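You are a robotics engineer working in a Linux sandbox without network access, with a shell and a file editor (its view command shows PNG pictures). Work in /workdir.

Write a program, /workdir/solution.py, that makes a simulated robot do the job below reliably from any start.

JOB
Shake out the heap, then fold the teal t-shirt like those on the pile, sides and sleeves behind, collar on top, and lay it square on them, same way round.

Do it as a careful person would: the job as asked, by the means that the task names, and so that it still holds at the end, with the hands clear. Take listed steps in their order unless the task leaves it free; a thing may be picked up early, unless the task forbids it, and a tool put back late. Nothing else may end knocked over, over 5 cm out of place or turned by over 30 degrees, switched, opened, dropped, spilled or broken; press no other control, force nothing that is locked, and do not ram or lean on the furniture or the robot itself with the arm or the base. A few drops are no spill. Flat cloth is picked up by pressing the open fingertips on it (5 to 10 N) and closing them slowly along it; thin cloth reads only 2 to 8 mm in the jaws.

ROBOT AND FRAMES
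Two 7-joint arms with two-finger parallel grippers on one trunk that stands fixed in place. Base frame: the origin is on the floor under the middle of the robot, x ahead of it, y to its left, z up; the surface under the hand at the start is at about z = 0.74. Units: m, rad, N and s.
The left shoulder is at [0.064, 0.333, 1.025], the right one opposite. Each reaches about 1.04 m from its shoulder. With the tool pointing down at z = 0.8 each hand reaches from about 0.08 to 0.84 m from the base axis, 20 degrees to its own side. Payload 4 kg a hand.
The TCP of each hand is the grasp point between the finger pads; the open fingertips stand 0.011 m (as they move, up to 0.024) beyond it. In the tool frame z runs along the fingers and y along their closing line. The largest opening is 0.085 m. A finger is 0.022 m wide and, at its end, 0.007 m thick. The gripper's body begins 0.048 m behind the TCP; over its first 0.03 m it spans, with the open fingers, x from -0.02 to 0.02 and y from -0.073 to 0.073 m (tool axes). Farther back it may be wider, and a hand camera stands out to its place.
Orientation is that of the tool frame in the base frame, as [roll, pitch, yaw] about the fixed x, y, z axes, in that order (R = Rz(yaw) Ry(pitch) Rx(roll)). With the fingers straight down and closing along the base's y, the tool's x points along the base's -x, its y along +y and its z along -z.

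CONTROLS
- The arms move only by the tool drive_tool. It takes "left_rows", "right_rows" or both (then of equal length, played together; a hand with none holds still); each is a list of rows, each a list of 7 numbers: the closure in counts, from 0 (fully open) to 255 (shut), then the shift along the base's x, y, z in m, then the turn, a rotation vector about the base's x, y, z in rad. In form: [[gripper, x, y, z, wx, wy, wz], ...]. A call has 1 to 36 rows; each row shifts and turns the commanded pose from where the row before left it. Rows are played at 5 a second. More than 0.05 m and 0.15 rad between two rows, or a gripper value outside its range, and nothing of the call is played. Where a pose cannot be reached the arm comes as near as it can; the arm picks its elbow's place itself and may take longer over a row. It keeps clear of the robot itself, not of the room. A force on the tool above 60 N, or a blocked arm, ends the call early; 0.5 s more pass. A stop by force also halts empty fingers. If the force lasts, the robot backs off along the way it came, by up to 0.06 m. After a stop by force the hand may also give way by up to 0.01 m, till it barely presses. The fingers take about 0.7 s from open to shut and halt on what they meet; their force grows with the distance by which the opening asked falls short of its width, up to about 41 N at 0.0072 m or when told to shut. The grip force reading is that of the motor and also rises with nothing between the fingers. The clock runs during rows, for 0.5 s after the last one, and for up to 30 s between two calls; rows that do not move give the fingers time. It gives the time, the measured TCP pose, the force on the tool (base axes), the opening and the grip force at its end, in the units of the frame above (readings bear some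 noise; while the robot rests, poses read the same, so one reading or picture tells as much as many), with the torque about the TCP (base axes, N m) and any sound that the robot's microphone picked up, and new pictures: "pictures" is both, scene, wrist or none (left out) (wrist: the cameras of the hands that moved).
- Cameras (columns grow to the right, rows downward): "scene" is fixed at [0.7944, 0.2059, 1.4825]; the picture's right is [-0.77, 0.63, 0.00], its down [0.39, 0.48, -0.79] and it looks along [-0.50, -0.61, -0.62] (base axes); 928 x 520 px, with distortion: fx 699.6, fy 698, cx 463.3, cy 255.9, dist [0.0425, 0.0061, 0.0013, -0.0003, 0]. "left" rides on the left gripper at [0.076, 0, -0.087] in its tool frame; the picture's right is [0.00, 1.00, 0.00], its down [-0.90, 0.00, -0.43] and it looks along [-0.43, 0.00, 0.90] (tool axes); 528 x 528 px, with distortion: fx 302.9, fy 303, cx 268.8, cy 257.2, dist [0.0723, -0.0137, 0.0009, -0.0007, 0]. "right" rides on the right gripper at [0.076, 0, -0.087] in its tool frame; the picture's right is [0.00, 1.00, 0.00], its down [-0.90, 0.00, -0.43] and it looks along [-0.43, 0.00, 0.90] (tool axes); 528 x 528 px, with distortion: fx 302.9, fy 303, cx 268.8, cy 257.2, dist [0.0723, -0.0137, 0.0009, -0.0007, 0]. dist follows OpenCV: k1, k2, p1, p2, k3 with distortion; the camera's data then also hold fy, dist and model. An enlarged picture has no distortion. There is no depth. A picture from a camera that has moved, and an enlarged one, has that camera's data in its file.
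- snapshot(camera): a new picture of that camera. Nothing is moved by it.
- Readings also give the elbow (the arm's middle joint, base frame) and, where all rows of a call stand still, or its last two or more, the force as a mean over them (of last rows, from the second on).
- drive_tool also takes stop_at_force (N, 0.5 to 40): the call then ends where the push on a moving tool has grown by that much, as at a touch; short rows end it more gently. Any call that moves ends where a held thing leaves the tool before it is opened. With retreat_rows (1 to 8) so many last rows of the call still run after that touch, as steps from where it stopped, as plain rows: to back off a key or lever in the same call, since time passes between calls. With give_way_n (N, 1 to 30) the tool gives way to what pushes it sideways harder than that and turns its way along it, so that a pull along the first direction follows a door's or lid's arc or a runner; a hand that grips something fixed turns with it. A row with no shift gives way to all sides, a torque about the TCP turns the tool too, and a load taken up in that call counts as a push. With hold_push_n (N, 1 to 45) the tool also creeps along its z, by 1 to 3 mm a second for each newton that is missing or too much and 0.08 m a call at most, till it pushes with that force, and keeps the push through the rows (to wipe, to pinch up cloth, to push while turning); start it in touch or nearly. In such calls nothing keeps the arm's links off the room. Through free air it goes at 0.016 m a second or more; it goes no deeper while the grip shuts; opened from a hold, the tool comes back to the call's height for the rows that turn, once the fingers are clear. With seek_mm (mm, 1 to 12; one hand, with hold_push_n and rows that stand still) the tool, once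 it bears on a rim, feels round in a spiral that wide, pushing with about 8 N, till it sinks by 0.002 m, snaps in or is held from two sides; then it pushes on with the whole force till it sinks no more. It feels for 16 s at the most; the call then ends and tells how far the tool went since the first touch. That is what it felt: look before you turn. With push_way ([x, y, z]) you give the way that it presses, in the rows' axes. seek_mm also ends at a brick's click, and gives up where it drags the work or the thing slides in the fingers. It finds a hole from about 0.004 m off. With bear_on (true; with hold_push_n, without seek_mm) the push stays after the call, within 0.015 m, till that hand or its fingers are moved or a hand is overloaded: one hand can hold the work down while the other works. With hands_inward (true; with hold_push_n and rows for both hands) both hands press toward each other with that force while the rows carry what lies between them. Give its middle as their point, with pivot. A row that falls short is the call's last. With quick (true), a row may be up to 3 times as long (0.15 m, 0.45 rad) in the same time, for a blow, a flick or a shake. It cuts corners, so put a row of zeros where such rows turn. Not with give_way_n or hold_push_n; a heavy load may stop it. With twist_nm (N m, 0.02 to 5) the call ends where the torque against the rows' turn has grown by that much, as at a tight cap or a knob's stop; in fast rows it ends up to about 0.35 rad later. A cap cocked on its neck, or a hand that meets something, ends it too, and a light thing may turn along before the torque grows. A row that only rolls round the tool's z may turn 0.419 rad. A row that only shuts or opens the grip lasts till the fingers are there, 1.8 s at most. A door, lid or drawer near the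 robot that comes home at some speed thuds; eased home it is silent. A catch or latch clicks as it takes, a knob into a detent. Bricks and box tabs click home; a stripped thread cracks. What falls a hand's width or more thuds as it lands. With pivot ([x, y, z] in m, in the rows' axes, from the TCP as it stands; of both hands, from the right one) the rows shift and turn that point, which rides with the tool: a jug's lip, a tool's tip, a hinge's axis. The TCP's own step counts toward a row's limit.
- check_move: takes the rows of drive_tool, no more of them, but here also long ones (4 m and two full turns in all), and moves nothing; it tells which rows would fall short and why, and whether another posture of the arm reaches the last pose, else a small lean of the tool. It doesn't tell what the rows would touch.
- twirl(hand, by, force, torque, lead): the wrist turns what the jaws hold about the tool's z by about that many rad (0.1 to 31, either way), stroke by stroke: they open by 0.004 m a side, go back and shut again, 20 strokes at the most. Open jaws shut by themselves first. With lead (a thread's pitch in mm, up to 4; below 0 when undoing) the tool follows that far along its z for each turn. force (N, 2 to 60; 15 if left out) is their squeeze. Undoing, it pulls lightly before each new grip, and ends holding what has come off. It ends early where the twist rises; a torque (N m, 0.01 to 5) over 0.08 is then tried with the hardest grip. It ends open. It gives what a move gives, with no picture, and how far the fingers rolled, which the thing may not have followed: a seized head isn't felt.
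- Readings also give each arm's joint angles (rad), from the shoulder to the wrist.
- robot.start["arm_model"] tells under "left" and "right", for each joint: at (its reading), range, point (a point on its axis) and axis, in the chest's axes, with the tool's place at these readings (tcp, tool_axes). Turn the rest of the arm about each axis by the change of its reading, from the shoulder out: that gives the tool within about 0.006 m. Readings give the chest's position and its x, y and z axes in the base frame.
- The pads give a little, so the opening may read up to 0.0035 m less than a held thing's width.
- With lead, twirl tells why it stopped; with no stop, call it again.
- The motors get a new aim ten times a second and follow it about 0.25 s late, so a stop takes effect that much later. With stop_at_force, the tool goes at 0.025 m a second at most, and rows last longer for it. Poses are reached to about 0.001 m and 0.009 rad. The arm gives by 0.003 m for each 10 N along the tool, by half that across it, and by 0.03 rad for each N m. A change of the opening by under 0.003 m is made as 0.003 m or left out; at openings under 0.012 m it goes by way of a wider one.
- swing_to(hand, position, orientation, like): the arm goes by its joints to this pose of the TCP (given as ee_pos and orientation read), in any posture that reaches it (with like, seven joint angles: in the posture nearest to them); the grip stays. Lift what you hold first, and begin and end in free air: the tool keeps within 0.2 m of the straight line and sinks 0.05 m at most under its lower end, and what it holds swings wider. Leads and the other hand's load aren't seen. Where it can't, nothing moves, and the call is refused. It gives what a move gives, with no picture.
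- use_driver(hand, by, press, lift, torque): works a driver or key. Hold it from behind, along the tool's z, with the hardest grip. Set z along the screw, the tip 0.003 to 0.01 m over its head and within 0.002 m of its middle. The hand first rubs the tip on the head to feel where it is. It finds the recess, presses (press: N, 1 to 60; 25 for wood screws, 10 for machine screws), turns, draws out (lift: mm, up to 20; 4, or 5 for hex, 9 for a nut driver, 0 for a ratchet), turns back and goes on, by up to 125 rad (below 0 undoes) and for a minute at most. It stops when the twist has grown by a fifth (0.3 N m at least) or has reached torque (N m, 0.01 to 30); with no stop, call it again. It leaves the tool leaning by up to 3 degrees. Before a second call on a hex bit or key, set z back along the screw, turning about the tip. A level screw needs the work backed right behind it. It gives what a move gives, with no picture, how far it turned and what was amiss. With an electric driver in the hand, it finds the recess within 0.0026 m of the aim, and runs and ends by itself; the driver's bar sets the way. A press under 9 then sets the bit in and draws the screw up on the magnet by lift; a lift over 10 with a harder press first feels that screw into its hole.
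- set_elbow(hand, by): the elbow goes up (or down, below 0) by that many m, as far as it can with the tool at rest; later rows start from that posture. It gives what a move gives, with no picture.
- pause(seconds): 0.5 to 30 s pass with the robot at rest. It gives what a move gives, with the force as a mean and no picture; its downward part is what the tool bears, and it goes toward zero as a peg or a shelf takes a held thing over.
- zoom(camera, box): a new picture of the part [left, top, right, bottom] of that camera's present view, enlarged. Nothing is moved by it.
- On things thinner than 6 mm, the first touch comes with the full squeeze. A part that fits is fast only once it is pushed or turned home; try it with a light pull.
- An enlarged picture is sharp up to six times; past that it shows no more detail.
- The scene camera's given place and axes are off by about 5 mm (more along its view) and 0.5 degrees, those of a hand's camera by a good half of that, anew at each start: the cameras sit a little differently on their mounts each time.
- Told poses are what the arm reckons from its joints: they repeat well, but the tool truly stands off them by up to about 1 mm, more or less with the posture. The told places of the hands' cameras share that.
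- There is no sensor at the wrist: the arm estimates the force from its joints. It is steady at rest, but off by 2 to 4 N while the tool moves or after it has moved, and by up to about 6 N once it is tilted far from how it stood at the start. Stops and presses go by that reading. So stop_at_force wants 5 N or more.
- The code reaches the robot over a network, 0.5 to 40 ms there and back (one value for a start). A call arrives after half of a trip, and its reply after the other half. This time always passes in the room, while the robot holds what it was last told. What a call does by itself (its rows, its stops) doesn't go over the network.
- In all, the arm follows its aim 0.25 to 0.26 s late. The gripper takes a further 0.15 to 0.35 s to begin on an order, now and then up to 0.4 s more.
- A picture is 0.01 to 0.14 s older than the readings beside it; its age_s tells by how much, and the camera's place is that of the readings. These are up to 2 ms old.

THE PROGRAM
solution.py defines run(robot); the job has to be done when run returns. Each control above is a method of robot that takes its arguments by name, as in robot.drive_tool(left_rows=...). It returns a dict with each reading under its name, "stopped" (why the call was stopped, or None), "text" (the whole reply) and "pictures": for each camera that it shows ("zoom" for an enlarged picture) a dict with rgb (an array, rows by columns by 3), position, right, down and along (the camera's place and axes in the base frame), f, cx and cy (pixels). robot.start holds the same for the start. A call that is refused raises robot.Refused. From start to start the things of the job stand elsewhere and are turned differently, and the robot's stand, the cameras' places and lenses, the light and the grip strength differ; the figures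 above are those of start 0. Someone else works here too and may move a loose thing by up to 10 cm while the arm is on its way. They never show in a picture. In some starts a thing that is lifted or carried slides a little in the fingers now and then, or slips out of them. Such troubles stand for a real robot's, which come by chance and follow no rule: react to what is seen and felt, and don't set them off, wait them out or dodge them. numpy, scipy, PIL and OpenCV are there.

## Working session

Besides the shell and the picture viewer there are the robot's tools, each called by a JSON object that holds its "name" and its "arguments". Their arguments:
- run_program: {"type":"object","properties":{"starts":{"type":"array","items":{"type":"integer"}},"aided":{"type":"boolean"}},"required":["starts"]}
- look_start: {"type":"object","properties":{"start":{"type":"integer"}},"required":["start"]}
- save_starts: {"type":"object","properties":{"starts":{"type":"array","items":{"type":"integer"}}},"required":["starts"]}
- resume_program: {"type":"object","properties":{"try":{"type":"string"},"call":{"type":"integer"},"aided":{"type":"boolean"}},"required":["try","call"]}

Start 0 reads:
time: 0.0
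left_ee_pos: [0.3755, -0.0161, 1.1182]
left_orientation: [3.14, 0.0, -3.142]
left_contact_force: [0.0, 0.0, 0.0]
left_moment: [0.0, 0.0, 0.0]
left_width: 0.0852
left_gripper_force: 0.1
left_joint angles: [0.869, 0.375, 0.065, 1.161, -0.023, 1.609, 2.332]
left_elbow: [0.1638, 0.2159, 1.4158]
right_ee_pos: [0.4124, -0.4752, 1.126]
right_orientation: [3.141, 0.002, -3.14]
right_contact_force: [0.0, 0.0, 0.0]
right_moment: [0.0, 0.0, 0.0]
right_width: 0.0852
right_gripper_force: 0.1
right_joint angles: [0.298, 0.19, 0.873, 1.45, -0.145, 1.567, -2.576]
right_elbow: [0.143, -0.3121, 1.4369]
chest position: [-0.0, 0.0, 1.0247]
chest axes: [[1.0, 0.0004, 0.0], [-0.0004, 1.0, 0.0], [0.0, 0.0, 1.0]]
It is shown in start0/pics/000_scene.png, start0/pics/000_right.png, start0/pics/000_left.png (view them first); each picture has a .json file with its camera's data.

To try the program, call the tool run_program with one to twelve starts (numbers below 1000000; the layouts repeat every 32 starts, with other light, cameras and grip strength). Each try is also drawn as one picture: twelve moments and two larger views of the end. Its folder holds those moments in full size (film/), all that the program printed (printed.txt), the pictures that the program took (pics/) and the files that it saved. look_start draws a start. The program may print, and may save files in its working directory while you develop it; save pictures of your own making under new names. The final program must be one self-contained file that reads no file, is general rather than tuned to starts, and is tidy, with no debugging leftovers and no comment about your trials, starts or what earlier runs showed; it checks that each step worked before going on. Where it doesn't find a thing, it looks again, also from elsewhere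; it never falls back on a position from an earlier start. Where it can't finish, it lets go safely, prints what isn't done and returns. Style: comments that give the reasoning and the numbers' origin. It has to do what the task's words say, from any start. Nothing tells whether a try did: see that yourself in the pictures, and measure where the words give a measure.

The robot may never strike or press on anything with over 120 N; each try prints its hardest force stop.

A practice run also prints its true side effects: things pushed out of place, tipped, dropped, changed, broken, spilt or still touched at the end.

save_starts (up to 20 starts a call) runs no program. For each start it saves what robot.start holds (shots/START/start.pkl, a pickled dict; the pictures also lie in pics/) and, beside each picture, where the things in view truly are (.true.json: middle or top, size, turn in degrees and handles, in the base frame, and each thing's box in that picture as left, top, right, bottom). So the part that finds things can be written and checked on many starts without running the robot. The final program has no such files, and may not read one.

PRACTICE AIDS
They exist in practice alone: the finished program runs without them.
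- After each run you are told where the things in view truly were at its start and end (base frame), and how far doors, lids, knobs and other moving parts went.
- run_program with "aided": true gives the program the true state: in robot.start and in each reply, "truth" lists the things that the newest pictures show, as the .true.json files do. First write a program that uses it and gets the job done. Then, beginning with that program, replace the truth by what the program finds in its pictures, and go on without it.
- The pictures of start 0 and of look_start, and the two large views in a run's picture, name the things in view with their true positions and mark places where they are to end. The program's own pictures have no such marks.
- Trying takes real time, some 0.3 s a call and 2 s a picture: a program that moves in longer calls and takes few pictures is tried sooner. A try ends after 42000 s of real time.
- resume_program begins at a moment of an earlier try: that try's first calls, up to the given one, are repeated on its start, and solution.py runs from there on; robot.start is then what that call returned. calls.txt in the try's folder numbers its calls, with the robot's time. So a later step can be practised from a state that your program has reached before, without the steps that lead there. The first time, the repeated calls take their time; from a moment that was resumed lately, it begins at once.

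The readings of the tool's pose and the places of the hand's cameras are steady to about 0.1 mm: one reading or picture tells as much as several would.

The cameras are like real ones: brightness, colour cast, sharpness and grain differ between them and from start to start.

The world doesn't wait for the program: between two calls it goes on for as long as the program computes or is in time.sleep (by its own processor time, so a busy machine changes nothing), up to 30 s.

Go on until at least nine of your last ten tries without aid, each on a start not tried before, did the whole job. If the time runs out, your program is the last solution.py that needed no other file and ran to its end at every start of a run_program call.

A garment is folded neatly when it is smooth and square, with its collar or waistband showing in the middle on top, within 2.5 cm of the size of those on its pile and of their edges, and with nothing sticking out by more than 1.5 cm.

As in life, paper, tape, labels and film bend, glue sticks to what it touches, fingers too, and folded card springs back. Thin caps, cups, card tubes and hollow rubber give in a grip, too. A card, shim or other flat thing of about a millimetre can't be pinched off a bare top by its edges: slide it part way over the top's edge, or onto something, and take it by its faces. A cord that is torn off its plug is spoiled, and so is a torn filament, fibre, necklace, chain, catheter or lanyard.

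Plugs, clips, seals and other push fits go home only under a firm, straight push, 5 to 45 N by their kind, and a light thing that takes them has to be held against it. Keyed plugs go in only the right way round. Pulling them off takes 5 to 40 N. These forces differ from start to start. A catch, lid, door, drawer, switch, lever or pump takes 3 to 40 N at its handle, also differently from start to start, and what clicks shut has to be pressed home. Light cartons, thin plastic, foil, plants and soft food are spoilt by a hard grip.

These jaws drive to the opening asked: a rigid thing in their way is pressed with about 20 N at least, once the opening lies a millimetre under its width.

```bash
cd /workdir; ls -laR . | head -50; cat start0/pics/*.json; nproc; free -g; python3 -c "import cv2, scipy, numpy; print(cv2.__version__, scipy.__version__, numpy.__version__)"; pip list 2>/dev/null
```

```text
.:
total 16
drwxr-xr-x  4 agent agent 4096 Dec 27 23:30 .
drwxr-xr-x 22 root  root  4096 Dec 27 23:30 ..
drwxr-xr-x  2 agent agent 4096 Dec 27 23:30 pics
drwxr-xr-x  3 agent agent 4096 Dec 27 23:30 start0

./pics:
total 8
drwxr-xr-x 2 agent agent 4096 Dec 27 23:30 .
drwxr-xr-x 4 agent agent 4096 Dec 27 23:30 ..

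./start0:
total 12
drwxr-xr-x 3 agent agent 4096 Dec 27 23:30 .
drwxr-xr-x 4 agent agent 4096 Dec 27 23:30 ..
drwxr-xr-x 2 agent agent 4096 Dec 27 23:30 pics

./start0/pics:
total 1120
drwxr-xr-x 2 agent agent   4096 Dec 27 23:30 .
drwxr-xr-x 3 agent agent   4096 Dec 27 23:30 ..
-rw-r--r-- 1 agent agent    277 Jan  1  1970 000_left.json
-rw-r--r-- 1 agent agent 310184 Jan  1  1970 000_left.png
-rw-r--r-- 1 agent agent    274 Jan  1  1970 000_right.json
-rw-r--r-- 1 agent agent 291901 Jan  1  1970 000_right.png
-rw-r--r-- 1 agent agent    275 Jan  1  1970 000_scene.json
-rw-r--r-- 1 agent agent 518215 Jan  1  1970 000_scene.png
{"position": [0.2998, -0.0155, 1.2055], "right": [0.0003, 1.0, -0.0002], "down": [0.9031, -0.0001, 0.4293], "along": [0.4293, -0.0003, -0.9031], "f": 302.9, "cx": 268.8, "cy": 257.2, "fy": 303.0, "dist": [0.0723, -0.0137, 0.0009, -0.0007, 0], "model": "radial", "age_s": 0.023}{"position": [0.336, -0.4748, 1.214], "right": [-0.0013, 1.0, -0.0018], "down": [0.9026, 0.0019, 0.4304], "along": [0.4304, -0.0011, -0.9026], "f": 302.9, "cx": 268.8, "cy": 257.2, "fy": 303.0, "dist": [0.0723, -0.0137, 0.0009, -0.0007, 0], "model": "radial", "age_s": 0.02}{"position": [0.7944, 0.2059, 1.4825], "right": [-0.7729, 0.6346, 0.0], "down": [0.3922, 0.4777, -0.7861], "along": [-0.4989, -0.6076, -0.618], "f": 699.6, "cx": 463.3, "cy": 255.9, "fy": 698.0, "dist": [0.0425, 0.0061, 0.0013, -0.0003, 0], "model": "radial", "age_s": 0.074}2
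               total        used        free      shared  buff/cache   available
Mem:               3           0           3           0           0           3
Swap:              0           0           0
4.12.0 1.16.1 2.3.5
```

View /workdir/start0/pics/000_scene.png

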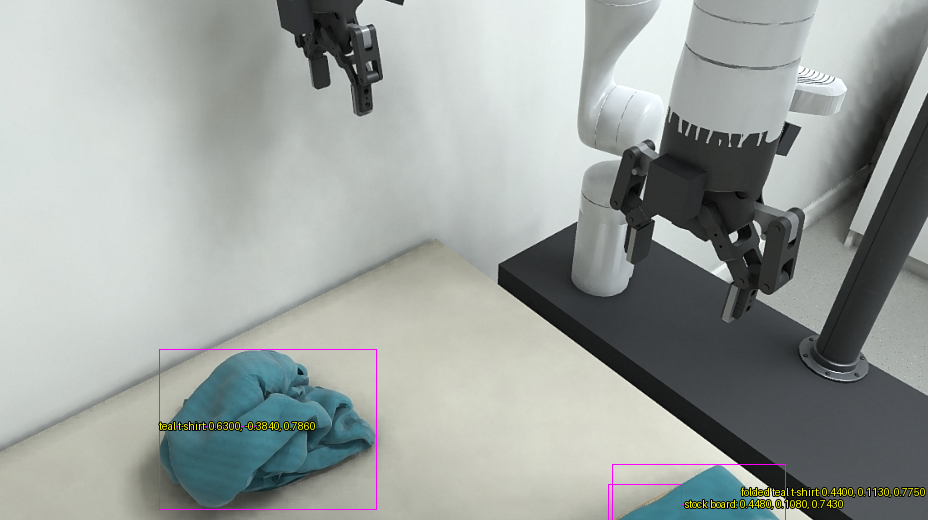

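View /workdir/start0/pics/000_right.png

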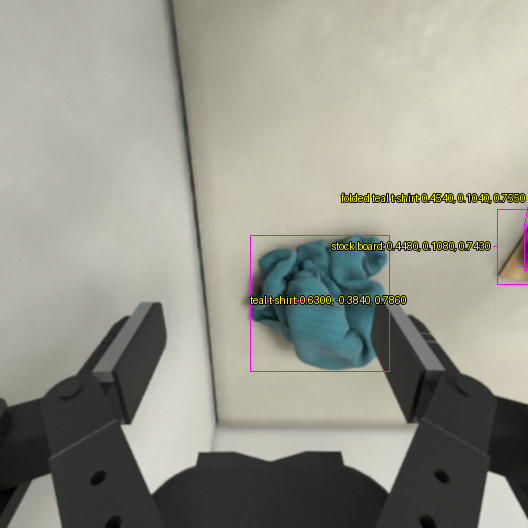

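View /workdir/start0/pics/000_left.png

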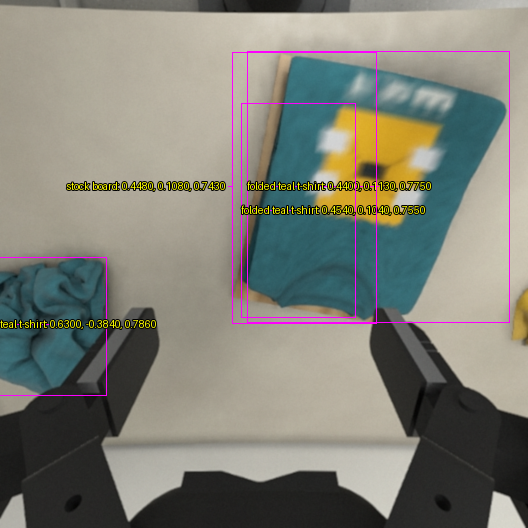

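{"name": "save_starts", "arguments": {"starts": [0,1,2,3,4,5,6,7,8,9,10,11,12,13,14,15]}}

```text
shots/0: start.pkl, pics/000_scene.true.json, pics/000_right.true.json, pics/000_left.true.json
shots/1: start.pkl, pics/000_scene.true.json, pics/000_right.true.json, pics/000_left.true.json
shots/2: start.pkl, pics/000_scene.true.json, pics/000_right.true.json, pics/000_left.true.json
shots/3: start.pkl, pics/000_scene.true.json, pics/000_right.true.json, pics/000_left.true.json
shots/4: start.pkl, pics/000_scene.true.json, pics/000_right.true.json, pics/000_left.true.json
shots/5: start.pkl, pics/000_scene.true.json, pics/000_right.true.json, pics/000_left.true.json
shots/6: start.pkl, pics/000_scene.true.json, pics/000_right.true.json, pics/000_left.true.json
shots/7: start.pkl, pics/000_scene.true.json, pics/000_right.true.json, pics/000_left.true.json
shots/8: start.pkl, pics/000_scene.true.json, pics/000_right.true.json, pics/000_left.true.json
shots/9: start.pkl, pics/000_scene.true.json, pics/000_right.true.json, pics/000_left.true.json
shots/10: start.pkl, pics/000_scene.true.json, pics/000_right.true.json, pics/000_left.true.json
shots/11: start.pkl, pics/000_scene.true.json, pics/000_right.true.json, pics/000_left.true.json
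shots/12: start.pkl, pics/000_scene.true.json, pics/000_right.true.json, pics/000_left.true.json
shots/13: start.pkl, pics/000_scene.true.json, pics/000_right.true.json, pics/000_left.true.json
shots/14: start.pkl, pics/000_scene.true.json, pics/000_right.true.json, pics/000_left.true.json
shots/15: start.pkl, pics/000_scene.true.json, pics/000_right.true.json, pics/000_left.true.json
```

{"name": "look_start", "arguments": {"start": 1}}

```text
time: 0.0
left_ee_pos: [0.5431, -0.009, 1.0927]
left_orientation: [3.141, 0.0, 3.142]
left_contact_force: [0.0, 0.0, 0.0]
left_moment: [0.0, 0.0, 0.0]
left_width: 0.0853
left_gripper_force: 0.2
left_joint angles: [0.627, 0.737, 0.054, 0.621, -0.038, 1.784, 2.548]
left_elbow: [0.292, 0.1679, 1.3359]
right_ee_pos: [0.3682, -0.5503, 1.0688]
right_orientation: [3.142, -0.002, -3.141]
right_contact_force: [0.0, 0.0, 0.0]
right_moment: [0.0, 0.0, 0.0]
right_width: 0.0853
right_gripper_force: 0.0
right_joint angles: [-0.272, 0.171, 0.424, 1.609, -0.07, 1.381, -2.436]
right_elbow: [0.1301, -0.3559, 1.4389]
chest position: [0.0, 0.0, 1.0249]
chest axes: [[1.0, 0.0004, 0.0], [-0.0004, 1.0, 0.0], [0.0, 0.0, 1.0]]
pictures: runs/002_start1/pics/000_scene.png, runs/002_start1/pics/000_right.png, runs/002_start1/pics/000_left.png
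```

{"name": "save_starts", "arguments": {"starts": [16,17,18,19,20,21,22,23,24,25,26,27,28,29,30,31]}}

```text
shots/16: start.pkl, pics/000_scene.true.json, pics/000_right.true.json, pics/000_left.true.json
shots/17: start.pkl, pics/000_scene.true.json, pics/000_right.true.json, pics/000_left.true.json
shots/18: start.pkl, pics/000_scene.true.json, pics/000_right.true.json, pics/000_left.true.json
shots/19: start.pkl, pics/000_scene.true.json, pics/000_right.true.json, pics/000_left.true.json
shots/20: start.pkl, pics/000_scene.true.json, pics/000_right.true.json, pics/000_left.true.json
shots/21: start.pkl, pics/000_scene.true.json, pics/000_right.true.json, pics/000_left.true.json
shots/22: start.pkl, pics/000_scene.true.json, pics/000_right.true.json, pics/000_left.true.json
shots/23: start.pkl, pics/000_scene.true.json, pics/000_right.true.json, pics/000_left.true.json
shots/24: start.pkl, pics/000_scene.true.json, pics/000_right.true.json, pics/000_left.true.json
shots/25: start.pkl, pics/000_scene.true.json, pics/000_right.true.json, pics/000_left.true.json
shots/26: start.pkl, pics/000_scene.true.json, pics/000_right.true.json, pics/000_left.true.json
shots/27: start.pkl, pics/000_scene.true.json, pics/000_right.true.json, pics/000_left.true.json
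shots/28: start.pkl, pics/000_scene.true.json, pics/000_right.true.json, pics/000_left.true.json
shots/29: start.pkl, pics/000_scene.true.json, pics/000_right.true.json, pics/000_left.true.json
shots/30: start.pkl, pics/000_scene.true.json, pics/000_right.true.json, pics/000_left.true.json
shots/31: start.pkl, pics/000_scene.true.json, pics/000_right.true.json, pics/000_left.true.json
```

```bash
cd /workdir; ls -R shots/0; cat shots/0/pics/*.true.json; python3 -c "
import pickle
d=pickle.load(open('shots/0/start.pkl','rb'))
for k,v in d.items():
    if k=='pictures':
        for c,p in v.items(): print(c,{a:(b if a!='rgb' else b.shape) for a,b in p.items()})
    else: print(k,v)
"
```

```text
shots/0:
pics
start.pkl

shots/0/pics:
000_left.json
000_left.png
000_left.true.json
000_right.json
000_right.png
000_right.true.json
000_scene.json
000_scene.png
000_scene.true.json
{"time_s": 0.0, "things": [{"name": "teal t-shirt", "centre": [0.63, -0.384, 0.786], "corners": [[0.523, -0.294, 0.755], [0.562, -0.488, 0.745], [0.69, -0.496, 0.749], [0.706, -0.288, 0.808]], "top_z": 0.881, "own_corners": [[0.527, -0.354, 0.742], [0.561, -0.368, 0.741], [0.539, -0.436, 0.77], [0.537, -0.422, 0.744]], "lies_open": 0.13, "neck": [0.69, -0.398, 0.819], "box": [-5, 257, 106, 395]}, {"name": "folded teal t-shirt", "centre": [0.44, 0.113, 0.775], "size": [0.286, 0.372, 0.02], "yaw": -101.0, "tilt": 0, "foot_top_z": [0.766, 0.785], "box": [247, 51, 509, 322]}, {"name": "folded teal t-shirt", "centre": [0.454, 0.104, 0.755], "size": [0.286, 0.372, 0.02], "yaw": -103.0, "tilt": 0, "foot_top_z": [0.742, 0.768], "box": [241, 103, 355, 317]}, {"name": "stock board", "centre": [0.448, 0.108, 0.743], "size": [0.3, 0.37, 0.006], "yaw": -102.0, "tilt": 0, "foot_top_z": [0.74, 0.746], "box": [232,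 52, 376, 323]}]}{"time_s": 0.0, "things": [{"name": "teal t-shirt", "centre": [0.63, -0.384, 0.786], "corners": [[0.523, -0.294, 0.755], [0.562, -0.488, 0.745], [0.69, -0.496, 0.749], [0.706, -0.288, 0.808]], "top_z": 0.881, "own_corners": [[0.527, -0.354, 0.742], [0.561, -0.368, 0.741], [0.539, -0.436, 0.77], [0.537, -0.422, 0.744]], "lies_open": 0.13, "neck": [0.69, -0.398, 0.819], "box": [250, 235, 389, 371]}, {"name": "folded teal t-shirt", "centre": [0.44, 0.113, 0.775], "size": [0.286, 0.372, 0.02], "yaw": -101.0, "tilt": 0, "foot_top_z": [0.766, 0.785]}, {"name": "folded teal t-shirt", "centre": [0.454, 0.104, 0.755], "size": [0.286, 0.372, 0.02], "yaw": -103.0, "tilt": 0, "foot_top_z": [0.742, 0.768], "box": [524, 225, 539, 270]}, {"name": "stock board", "centre": [0.448, 0.108, 0.743], "size": [0.3, 0.37, 0.006], "yaw": -102.0, "tilt": 0, "foot_top_z": [0.74, 0.746], "box": [497, 209, 540, 284]}]}{"time_s": 0.0, "things": [{"name": "teal t-shirt", "centre": [0.63, -0.384, 0.786], "corners": [[0.523, -0.294, 0.755], [0.562, -0.488, 0.745], [0.69, -0.496, 0.749], [0.706, -0.288, 0.808]], "top_z": 0.881, "own_corners": [[0.527, -0.354, 0.742], [0.561, -0.368, 0.741], [0.539, -0.436, 0.77], [0.537, -0.422, 0.744]], "lies_open": 0.13, "neck": [0.69, -0.398, 0.819], "box": [159, 349, 376, 509]}, {"name": "folded teal t-shirt", "centre": [0.44, 0.113, 0.775], "size": [0.286, 0.372, 0.02], "yaw": -101.0, "tilt": 0, "foot_top_z": [0.766, 0.785], "box": [612, 464, 785, 525]}, {"name": "folded teal t-shirt", "centre": [0.454, 0.104, 0.755], "size": [0.286, 0.372, 0.02], "yaw": -103.0, "tilt": 0, "foot_top_z": [0.742, 0.768]}, {"name": "stock board", "centre": [0.448, 0.108, 0.743], "size": [0.3, 0.37, 0.006], "yaw": -102.0, "tilt": 0, "foot_top_z": [0.74, 0.746], "box": [608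, 484, 681, 523]}]}stopped None
text time: 0.0
left_ee_pos: [0.3755, -0.0161, 1.1182]
left_orientation: [3.14, 0.0, -3.142]
left_contact_force: [0.0, 0.0, 0.0]
left_moment: [0.0, 0.0, 0.0]
left_width: 0.0852
left_gripper_force: 0.1
left_joint angles: [0.869, 0.375, 0.065, 1.161, -0.023, 1.609, 2.332]
left_elbow: [0.1638, 0.2159, 1.4158]
right_ee_pos: [0.4124, -0.4752, 1.126]
right_orientation: [3.141, 0.002, -3.14]
right_contact_force: [0.0, 0.0, 0.0]
right_moment: [0.0, 0.0, 0.0]
right_width: 0.0852
right_gripper_force: 0.1
right_joint angles: [0.298, 0.19, 0.873, 1.45, -0.145, 1.567, -2.576]
right_elbow: [0.143, -0.3121, 1.4369]
chest position: [-0.0, 0.0, 1.0247]
chest axes: [[1.0, 0.0004, 0.0], [-0.0004, 1.0, 0.0], [0.0, 0.0, 1.0]]
time 0.0
left_ee_pos [0.3755, -0.0161, 1.1182]
left_orientation [3.14, 0.0, -3.142]
left_contact_force [0.0, 0.0, 0.0]
left_moment [0.0, 0.0, 0.0]
left_width 0.0852
left_gripper_force 0.1
left_joint angles [0.869, 0.375, 0.065, 1.161, -0.023, 1.609, 2.332]
left_elbow [0.1638, 0.2159, 1.4158]
right_ee_pos [0.4124, -0.4752, 1.126]
right_orientation [3.141, 0.002, -3.14]
right_contact_force [0.0, 0.0, 0.0]
right_moment [0.0, 0.0, 0.0]
right_width 0.0852
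right_gripper_force 0.1
right_joint angles [0.298, 0.19, 0.873, 1.45, -0.145, 1.567, -2.576]
right_elbow [0.143, -0.3121, 1.4369]
chest position [-0.0, 0.0, 1.0247]
chest axes [[1.0, 0.0004, 0.0], [-0.0004, 1.0, 0.0], [0.0, 0.0, 1.0]]
scene {'position': array([0.7944, 0.2059, 1.4825]), 'right': array([-0.7729,  0.6346,  0.    ]), 'down': array([ 0.3922,  0.4777, -0.7861]), 'along': array([-0.4989, -0.6076, -0.618 ]), 'f': 699.6, 'cx': 463.3, 'cy': 255.9, 'fy': 698.0, 'dist': array([ 0.0425,  0.0061,  0.0013, -0.0003,  0.    ]), 'model': 'radial', 'age_s': 0.074, 'rgb': (520, 928, 3)}
right {'position': array([ 0.336 , -0.4748,  1.214 ]), 'right': array([-0.0013,  1.    , -0.0018]), 'down': array([0.9026, 0.0019, 0.4304]), 'along': array([ 0.4304, -0.0011, -0.9026]), 'f': 302.9, 'cx': 268.8, 'cy': 257.2, 'fy': 303.0, 'dist': array([ 0.0723, -0.0137,  0.0009, -0.0007,  0.    ]), 'model': 'radial', 'age_s': 0.02, 'rgb': (528, 528, 3)}
left {'position': array([ 0.2998, -0.0155,  1.2055]), 'right': array([ 3.e-04,  1.e+00, -2.e-04]), 'down': array([ 9.031e-01, -1.000e-04,  4.293e-01]), 'along': array([ 4.293e-01, -3.000e-04, -9.031e-01]), 'f': 302.9, 'cx': 268.8, 'cy': 257.2, 'fy': 303.0, 'dist': array([ 0.0723, -0.0137,  0.0009, -0.0007,  0.    ]), 'model': 'radial', 'age_s': 0.023, 'rgb': (528, 528, 3)}
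arm_model {'left': {'at': [0.86935, 0.37472, 0.06528, 1.15995, -0.02339, 1.6085, 2.33246], 'range': [[-3.05433, 3.05433], [-2.19911, 2.19911], [-3.05433, 3.05433], [0.03491, 2.53073], [-3.05433, 3.05433], [-2.04204, 2.04204], [-3.05433, 3.05433]], 'point': [[0.06, 0.33, -0.1284], [0.0641, 0.3335, 0.0], [0.1187, 0.2787, 0.1958], [0.1638, 0.2155, 0.3914], [0.3028, 0.0603, 0.3989], [0.3757, -0.0164, 0.4028], [0.3756, -0.0164, 0.2353]], 'axis': [[0.0, 0.0, -1.0], [0.7639, 0.6453, 0.0], [0.2362, -0.2797, 0.9306], [0.7231, 0.6903, 0.0239], [0.6894, -0.7234, 0.0367], [0.7239, 0.6899, 0.0005], [-0.0003, 0.001, -1.0]], 'slides': [False, False, False, False, False, False, False], 'tcp': [0.3755, -0.0162, 0.0933], 'tool_axes': [[-1.0, 0.0002, 0.0003], [0.0002, 1.0, 0.001], [-0.0003, 0.001, -1.0]]}, 'right': {'at': [0.2988, 0.19042, 0.87249, 1.45037, -0.14539, 1.56696, -2.57558], 'range': [[-3.05433, 3.05433], [-2.19911, 2.19911], [-3.05433, 3.05433], [0.03491, 2.53073], [-3.05433, 3.05433], [-2.04204, 2.04204], [-3.05433, 3.05433]], 'point': [[0.06, -0.33, -0.1284], [0.0616, -0.3351, 0.0], [0.1015, -0.3295, 0.2066], [0.1429, -0.3125, 0.4122], [0.3223, -0.4187, 0.4107], [0.4119, -0.4753, 0.4105], [0.4121, -0.4753, 0.243]], 'axis': [[0.0, 0.0, 1.0], [-0.2944, 0.9557, 0.0], [-0.1808, -0.0557, -0.9819], [0.5295, 0.8359, -0.1449], [-0.8446, 0.5355, 0.0027], [0.5355, 0.8446, 0.0], [-0.0009, 0.0006, 1.0]], 'slides': [False, False, False, False, False, False, False], 'tcp': [0.4122, -0.4754, 0.101], 'tool_axes': [[-1.0, -0.001, -0.0009], [-0.001, 1.0, -0.0006], [0.0009, -0.0006, -1.0]]}}
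```

```bash
cd /workdir; mkdir -p v tools; cat > tools/sheet0.py <<'E'
import pickle, json, numpy as np, cv2
for g in range(4):
    rows=[]
    for s in range(g*8,g*8+8):
        d=pickle.load(open(f'shots/{s}/start.pkl','rb'))
        ims=[]
        for c in ['scene','right','left']:
            im=d['pictures'][c]['rgb'][:,:,::-1]
            im=cv2.resize(im,(int(im.shape[1]*260/im.shape[0]),260),interpolation=cv2.INTER_AREA)
            ims.append(im)
        r=np.hstack(ims).copy(); cv2.putText(r,str(s),(5,25),0,0.9,(0,0,255),2)
        rows.append(r)
    cv2.imwrite(f'v/starts{g}.png',np.vstack([np.hstack(rows[i:i+2]) for i in range(0,8,2)]))
for s in range(32):
    d=pickle.load(open(f'shots/{s}/start.pkl','rb'))
    th={}
    for c in ['scene','right','left']:
        for t in json.load(open(f'shots/{s}/pics/000_{c}.true.json'))['things']:
            th[(t['name'],tuple(t['centre']))]=t
    print(s,'cam',d['pictures']['scene']['position'],d['pictures']['scene']['along'],d['left_ee_pos'],d['right_ee_pos'])
    for k,t in th.items(): print('    ',k,t.get('size'),t.get('yaw'),t.get('foot_top_z'),t.get('top_z'),t.get('lies_open'))
E
python3 tools/sheet0.py
```

```text
0 cam [0.7944 0.2059 1.4825] [-0.4989 -0.6076 -0.618 ] [0.3755, -0.0161, 1.1182] [0.4124, -0.4752, 1.126]
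     ('teal t-shirt', (0.63, -0.384, 0.786)) None None None 0.881 0.13
     ('folded teal t-shirt', (0.44, 0.113, 0.775)) [0.286, 0.372, 0.02] -101.0 [0.766, 0.785] None None
     ('folded teal t-shirt', (0.454, 0.104, 0.755)) [0.286, 0.372, 0.02] -103.0 [0.742, 0.768] None None
     ('stock board', (0.448, 0.108, 0.743)) [0.3, 0.37, 0.006] -102.0 [0.74, 0.746] None None
1 cam [-0.0408 -0.5454  1.4385] [ 0.743   0.3218 -0.5868] [0.5431, -0.009, 1.0927] [0.3682, -0.5503, 1.0688]
     ('teal t-shirt', (0.611, -0.505, 0.786)) None None None 0.881 0.13
     ('folded teal t-shirt', (0.444, 0.057, 0.775)) [0.286, 0.372, 0.02] -89.0 [0.766, 0.785] None None
     ('folded teal t-shirt', (0.462, 0.05, 0.755)) [0.286, 0.372, 0.02] -92.0 [0.742, 0.768] None None
     ('stock board', (0.452, 0.053, 0.743)) [0.3, 0.37, 0.006] -90.0 [0.74, 0.746] None None
2 cam [0.8003 0.2146 1.4409] [-0.4356 -0.6667 -0.6048] [0.4552, -0.0613, 1.1256] [0.3017, -0.3469, 1.0939]
     ('teal t-shirt', (0.628, -0.351, 0.786)) None None None 0.881 0.12
     ('folded teal t-shirt', (0.487, 0.161, 0.775)) [0.286, 0.372, 0.02] -79.0 [0.766, 0.785] None None
     ('folded teal t-shirt', (0.503, 0.164, 0.755)) [0.286, 0.372, 0.02] -81.0 [0.742, 0.768] None None
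     ('stock board', (0.496, 0.159, 0.743)) [0.3, 0.37, 0.006] -80.0 [0.74, 0.746] None None
3 cam [0.8109 0.26   1.321 ] [-0.4731 -0.7368 -0.4831] [0.4529, -0.0827, 1.047] [0.2807, -0.3635, 1.0605]
     ('teal t-shirt', (0.615, -0.325, 0.786)) None None None 0.881 0.13
     ('folded teal t-shirt', (0.422, 0.207, 0.775)) [0.286, 0.372, 0.02] -91.0 [0.766, 0.785] None None
     ('folded teal t-shirt', (0.439, 0.198, 0.755)) [0.286, 0.372, 0.02] -94.0 [0.742, 0.768] None None
     ('stock board', (0.43, 0.203, 0.743)) [0.3, 0.37, 0.006] -92.0 [0.74, 0.746] None None
4 cam [0.8401 0.055  1.5326] [-0.5161 -0.4419 -0.7337] [0.5439, -0.0033, 1.093] [0.2797, -0.3639, 1.0356]
     ('teal t-shirt', (0.533, -0.398, 0.786)) None None None 0.881 0.13
     ('folded teal t-shirt', (0.411, 0.213, 0.775)) [0.286, 0.372, 0.02] -97.0 [0.766, 0.785] None None
     ('folded teal t-shirt', (0.426, 0.199, 0.755)) [0.286, 0.372, 0.02] -99.0 [0.742, 0.768] None None
     ('stock board', (0.418, 0.208, 0.743)) [0.3, 0.37, 0.006] -98.0 [0.74, 0.746] None None
5 cam [0.7712 0.2909 1.3496] [-0.3854 -0.8064 -0.4486] [0.4533, -0.0798, 1.089] [0.4077, -0.452, 1.1256]
     ('teal t-shirt', (0.639, -0.448, 0.786)) None None None 0.881 0.13
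     ('folded teal t-shirt', (0.473, 0.203, 0.775)) [0.286, 0.372, 0.02] -89.0 [0.766, 0.785] None None
     ('folded teal t-shirt', (0.491, 0.196, 0.755)) [0.286, 0.372, 0.02] -92.0 [0.742, 0.768] None None
     ('stock board', (0.481, 0.198, 0.743)) [0.3, 0.37, 0.006] -90.0 [0.74, 0.746] None None
6 cam [0.8764 0.0935 1.4393] [-0.5576 -0.5068 -0.6575] [0.454, -0.0741, 1.1171] [0.4312, -0.4543, 1.0578]
     ('teal t-shirt', (0.598, -0.326, 0.786)) None None None 0.881 0.12
     ('folded teal t-shirt', (0.465, 0.175, 0.775)) [0.286, 0.372, 0.02] -98.0 [0.766, 0.785] None None
     ('folded teal t-shirt', (0.48, 0.162, 0.755)) [0.286, 0.372, 0.02] -100.0 [0.742, 0.768] None None
     ('stock board', (0.473, 0.169, 0.743)) [0.3, 0.37, 0.006] -99.0 [0.74, 0.746] None None
7 cam [0.7393 0.2888 1.4516] [-0.3728 -0.7003 -0.6087] [0.3757, -0.0191, 1.0497] [0.2785, -0.3655, 1.0281]
     ('teal t-shirt', (0.619, -0.316, 0.786)) None None None 0.881 0.12
     ('folded teal t-shirt', (0.476, 0.23, 0.775)) [0.286, 0.372, 0.02] -91.0 [0.766, 0.785] None None
     ('folded teal t-shirt', (0.493, 0.22, 0.755)) [0.286, 0.372, 0.02] -94.0 [0.742, 0.768] None None
     ('stock board', (0.484, 0.225, 0.743)) [0.3, 0.37, 0.006] -92.0 [0.74, 0.746] None None
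8 cam [0.8452 0.2025 1.3247] [-0.5488 -0.6891 -0.4732] [0.4537, -0.075, 1.1061] [0.337, -0.4687, 1.0684]
     ('teal t-shirt', (0.596, -0.413, 0.786)) None None None 0.881 0.13
     ('folded teal t-shirt', (0.415, 0.089, 0.775)) [0.286, 0.372, 0.02] -86.0 [0.766, 0.785] None None
     ('folded teal t-shirt', (0.431, 0.086, 0.755)) [0.286, 0.372, 0.02] -89.0 [0.742, 0.768] None None
     ('stock board', (0.423, 0.085, 0.743)) [0.3, 0.37, 0.006] -87.0 [0.74, 0.746] None None
9 cam [0.6652 0.3617 1.315 ] [-0.3148 -0.8264 -0.467 ] [0.3738, -0.0403, 1.0178] [0.2925, -0.3556, 1.0807]
     ('teal t-shirt', (0.582, -0.271, 0.786)) None None None 0.881 0.12
10 cam [0.921  0.1204 1.4644] [-0.5577 -0.5039 -0.6596] [0.4542, -0.0681, 1.0657] [0.38, -0.3882, 1.1223]
     ('teal t-shirt', (0.691, -0.271, 0.786)) None None None 0.881 0.12
11 cam [0.8532 0.1388 1.48  ] [-0.5543 -0.4507 -0.6998] [0.3756, -0.0151, 1.0863] [0.311, -0.3392, 1.0371]
     ('teal t-shirt', (0.636, -0.307, 0.786)) None None None 0.881 0.12
     ('folded teal t-shirt', (0.423, 0.196, 0.775)) [0.286, 0.372, 0.02] -84.0 [0.766, 0.785] None None
     ('folded teal t-shirt', (0.44, 0.196, 0.755)) [0.286, 0.372, 0.02] -86.0 [0.742, 0.768] None None
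     ('stock board', (0.432, 0.193, 0.743)) [0.3, 0.37, 0.006] -85.0 [0.74, 0.746] None None
12 cam [0.8287 0.0615 1.5464] [-0.5051 -0.4212 -0.7533] [0.3732, -0.0463, 1.0898] [0.2726, -0.3701, 1.0551]
     ('teal t-shirt', (0.658, -0.351, 0.786)) None None None 0.881 0.12
     ('folded teal t-shirt', (0.475, 0.158, 0.775)) [0.286, 0.372, 0.02] -95.0 [0.766, 0.785] None None
     ('folded teal t-shirt', (0.491, 0.144, 0.755)) [0.286, 0.372, 0.02] -98.0 [0.742, 0.768] None None
     ('stock board', (0.483, 0.153, 0.743)) [0.3, 0.37, 0.006] -96.0 [0.74, 0.746] None None
13 cam [ 0.8704 -0.2414  1.5303] [-0.5725  0.0451 -0.8187] [0.456, -0.0605, 1.1255] [0.2537, -0.3831, 1.062]
     ('teal t-shirt', (0.627, -0.281, 0.786)) None None None 0.881 0.13
14 cam [0.6954 0.3122 1.4135] [-0.3677 -0.7692 -0.5225] [0.3764, -0.0059, 1.0423] [0.4303, -0.4561, 1.0988]
     ('teal t-shirt', (0.612, -0.432, 0.786)) None None None 0.881 0.13
     ('folded teal t-shirt', (0.435, 0.095, 0.775)) [0.286, 0.372, 0.02] -97.0 [0.766, 0.785] None None
     ('folded teal t-shirt', (0.45, 0.082, 0.755)) [0.286, 0.372, 0.02] -100.0 [0.742, 0.768] None None
     ('stock board', (0.442, 0.09, 0.743)) [0.3, 0.37, 0.006] -98.0 [0.74, 0.746] None None
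15 cam [0.7342 0.2453 1.4402] [-0.4068 -0.7043 -0.5818] [0.374, -0.0391, 1.0374] [0.4468, -0.4664, 1.052]
     ('teal t-shirt', (0.641, -0.427, 0.786)) None None None 0.881 0.12
     ('folded teal t-shirt', (0.427, 0.169, 0.775)) [0.286, 0.372, 0.02] -97.0 [0.766, 0.785] None None
     ('folded teal t-shirt', (0.442, 0.156, 0.755)) [0.286, 0.372, 0.02] -100.0 [0.742, 0.768] None None
     ('stock board', (0.434, 0.164, 0.743)) [0.3, 0.37, 0.006] -98.0 [0.74, 0.746] None None
16 cam [0.6186 0.3467 1.4563] [-0.1763 -0.7834 -0.596 ] [0.5435, -0.0088, 1.0931] [0.2828, -0.3633, 1.1069]
     ('teal t-shirt', (0.654, -0.273, 0.786)) None None None 0.881 0.12
     ('folded teal t-shirt', (0.495, 0.184, 0.775)) [0.286, 0.372, 0.02] -97.0 [0.766, 0.785] None None
     ('folded teal t-shirt', (0.51, 0.171, 0.755)) [0.286, 0.372, 0.02] -100.0 [0.742, 0.768] None None
     ('stock board', (0.502, 0.179, 0.743)) [0.3, 0.37, 0.006] -98.0 [0.74, 0.746] None None
17 cam [0.8417 0.2023 1.3512] [-0.5355 -0.6455 -0.5446] [0.4511, -0.0891, 1.0906] [0.3016, -0.3479, 1.0377]
     ('teal t-shirt', (0.595, -0.322, 0.786)) None None None 0.881 0.12
18 cam [ 0.8262 -0.0224  1.552 ] [-0.5533 -0.3303 -0.7647] [0.3758, -0.0193, 1.0319] [0.4055, -0.4514, 1.0974]
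     ('teal t-shirt', (0.541, -0.359, 0.786)) None None None 0.881 0.13
     ('folded teal t-shirt', (0.434, 0.135, 0.775)) [0.286, 0.372, 0.02] -77.0 [0.766, 0.785] None None
     ('folded teal t-shirt', (0.45, 0.136, 0.755)) [0.286, 0.372, 0.02] -80.0 [0.742, 0.768] None None
     ('stock board', (0.443, 0.133, 0.743)) [0.3, 0.37, 0.006] -78.0 [0.74, 0.746] None None
19 cam [0.6246 0.278  1.4441] [-0.2617 -0.726  -0.636 ] [0.3737, -0.0486, 1.0852] [0.3095, -0.3397, 1.0273]
     ('teal t-shirt', (0.559, -0.269, 0.786)) None None None 0.881 0.12
     ('folded teal t-shirt', (0.445, 0.224, 0.775)) [0.286, 0.372, 0.02] -96.0 [0.766, 0.785] None None
     ('folded teal t-shirt', (0.46, 0.21, 0.755)) [0.286, 0.372, 0.02] -99.0 [0.742, 0.768] None None
     ('stock board', (0.452, 0.219, 0.743)) [0.3, 0.37, 0.006] -98.0 [0.74, 0.746] None None
20 cam [0.6636 0.2507 1.5038] [-0.2638 -0.6835 -0.6806] [0.376, 0.0127, 1.0497] [0.4061, -0.4072, 1.0716]
     ('teal t-shirt', (0.619, -0.295, 0.786)) None None None 0.881 0.13
     ('folded teal t-shirt', (0.52, 0.2, 0.775)) [0.286, 0.372, 0.02] -98.0 [0.766, 0.785] None None
     ('folded teal t-shirt', (0.535, 0.188, 0.755)) [0.286, 0.372, 0.02] -100.0 [0.742, 0.768] None None
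     ('stock board', (0.527, 0.195, 0.743)) [0.3, 0.37, 0.006] -99.0 [0.74, 0.746] None None
21 cam [ 0.8561 -0.0118  1.487 ] [-0.6066 -0.4146 -0.6783] [0.452, -0.084, 1.0857] [0.3477, -0.4722, 1.1015]
     ('teal t-shirt', (0.533, -0.393, 0.786)) None None None 0.881 0.12
     ('folded teal t-shirt', (0.421, 0.127, 0.775)) [0.286, 0.372, 0.02] -92.0 [0.766, 0.785] None None
     ('folded teal t-shirt', (0.438, 0.115, 0.755)) [0.286, 0.372, 0.02] -95.0 [0.742, 0.768] None None
     ('stock board', (0.429, 0.122, 0.743)) [0.3, 0.37, 0.006] -93.0 [0.74, 0.746] None None
22 cam [0.8361 0.0593 1.5446] [-0.4592 -0.524  -0.7173] [0.5436, -0.0015, 1.0679] [0.2569, -0.3809, 1.0378]
     ('teal t-shirt', (0.598, -0.414, 0.786)) None None None 0.881 0.12
     ('folded teal t-shirt', (0.423, 0.071, 0.775)) [0.286, 0.372, 0.02] -92.0 [0.766, 0.785] None None
     ('folded teal t-shirt', (0.44, 0.06, 0.755)) [0.286, 0.372, 0.02] -95.0 [0.742, 0.768] None None
     ('stock board', (0.431, 0.067, 0.743)) [0.3, 0.37, 0.006] -93.0 [0.74, 0.746] None None
23 cam [0.6672 0.3608 1.3522] [-0.2763 -0.8329 -0.4795] [0.5424, -0.0314, 1.0983] [0.2946, -0.3528, 1.0418]
     ('teal t-shirt', (0.583, -0.34, 0.786)) None None None 0.881 0.12
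24 cam [0.7239 0.2282 1.4731] [-0.3772 -0.6706 -0.6388] [0.3746, -0.0405, 1.0247] [0.2701, -0.3715, 1.1041]
     ('teal t-shirt', (0.582, -0.292, 0.786)) None None None 0.881 0.12
     ('folded teal t-shirt', (0.491, 0.279, 0.775)) [0.286, 0.372, 0.02] -108.0 [0.766, 0.785] None None
     ('folded teal t-shirt', (0.502, 0.277, 0.755)) [0.286, 0.372, 0.02] -110.0 [0.742, 0.768] None None
     ('stock board', (0.497, 0.273, 0.743)) [0.3, 0.37, 0.006] -109.0 [0.74, 0.746] None None
25 cam [0.866  0.0061 1.4604] [-0.6108 -0.3755 -0.6971] [0.4516, -0.0871, 1.0461] [0.3128, -0.337, 1.051]
     ('teal t-shirt', (0.526, -0.312, 0.786)) None None None 0.881 0.13
26 cam [0.8657 0.2251 1.4198] [-0.5483 -0.6086 -0.5735] [0.3749, -0.0201, 1.0977] [0.2694, -0.3722, 1.081]
     ('teal t-shirt', (0.648, -0.352, 0.786)) None None None 0.881 0.13
     ('folded teal t-shirt', (0.488, 0.192, 0.775)) [0.286, 0.372, 0.02] -98.0 [0.766, 0.785] None None
     ('folded teal t-shirt', (0.503, 0.18, 0.755)) [0.286, 0.372, 0.02] -100.0 [0.742, 0.768] None None
     ('stock board', (0.496, 0.187, 0.743)) [0.3, 0.37, 0.006] -99.0 [0.74, 0.746] None None
27 cam [0.75   0.2196 1.4583] [-0.4313 -0.6108 -0.664 ] [0.3737, -0.041, 1.0614] [0.3132, -0.337, 1.0648]
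     ('teal t-shirt', (0.626, -0.295, 0.786)) None None None 0.881 0.13
     ('folded teal t-shirt', (0.407, 0.275, 0.775)) [0.286, 0.372, 0.02] -89.0 [0.766, 0.785] None None
     ('folded teal t-shirt', (0.425, 0.268, 0.755)) [0.286, 0.372, 0.02] -92.0 [0.742, 0.768] None None
     ('stock board', (0.416, 0.271, 0.743)) [0.3, 0.37, 0.006] -91.0 [0.74, 0.746] None None
28 cam [0.7365 0.1368 1.5678] [-0.3781 -0.5424 -0.7502] [0.3731, -0.0456, 1.0377] [0.2776, -0.3665, 1.0548]
     ('teal t-shirt', (0.658, -0.366, 0.786)) None None None 0.881 0.12
     ('folded teal t-shirt', (0.475, 0.291, 0.775)) [0.286, 0.372, 0.02] -99.0 [0.766, 0.785] None None
     ('folded teal t-shirt', (0.49, 0.28, 0.755)) [0.286, 0.372, 0.02] -102.0 [0.742, 0.768] None None
29 cam [0.9377 0.0966 1.4343] [-0.5784 -0.5222 -0.6268] [0.5377, -0.077, 1.0164] [0.3838, -0.3855, 1.1146]
     ('teal t-shirt', (0.636, -0.277, 0.786)) None None None 0.881 0.13
     ('folded teal t-shirt', (0.495, 0.226, 0.775)) [0.286, 0.372, 0.02] -89.0 [0.766, 0.785] None None
     ('folded teal t-shirt', (0.513, 0.22, 0.755)) [0.286, 0.372, 0.02] -92.0 [0.742, 0.768] None None
     ('stock board', (0.503, 0.222, 0.743)) [0.3, 0.37, 0.006] -90.0 [0.74, 0.746] None None
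30 cam [0.7433 0.1897 1.4738] [-0.4406 -0.5873 -0.6789] [0.3758, -0.0255, 1.0308] [0.3025, -0.3463, 1.0958]
     ('teal t-shirt', (0.588, -0.261, 0.786)) None None None 0.881 0.13
     ('folded teal t-shirt', (0.422, 0.263, 0.775)) [0.286, 0.372, 0.02] -80.0 [0.766, 0.785] None None
     ('folded teal t-shirt', (0.438, 0.267, 0.755)) [0.286, 0.372, 0.02] -82.0 [0.742, 0.768] None None
     ('stock board', (0.431, 0.26, 0.743)) [0.3, 0.37, 0.006] -81.0 [0.74, 0.746] None None
31 cam [0.6639 0.2846 1.4617] [-0.3133 -0.6985 -0.6433] [0.3763, -0.0093, 1.0269] [0.32, -0.3305, 1.0736]
     ('teal t-shirt', (0.569, -0.274, 0.786)) None None None 0.881 0.12
     ('folded teal t-shirt', (0.435, 0.303, 0.775)) [0.286, 0.372, 0.02] -96.0 [0.766, 0.785] None None
     ('folded teal t-shirt', (0.45, 0.289, 0.755)) [0.286, 0.372, 0.02] -98.0 [0.742, 0.768] None None
     ('stock board', (0.442, 0.298, 0.743)) [0.3, 0.37, 0.006] -97.0 [0.74, 0.746] None None
```

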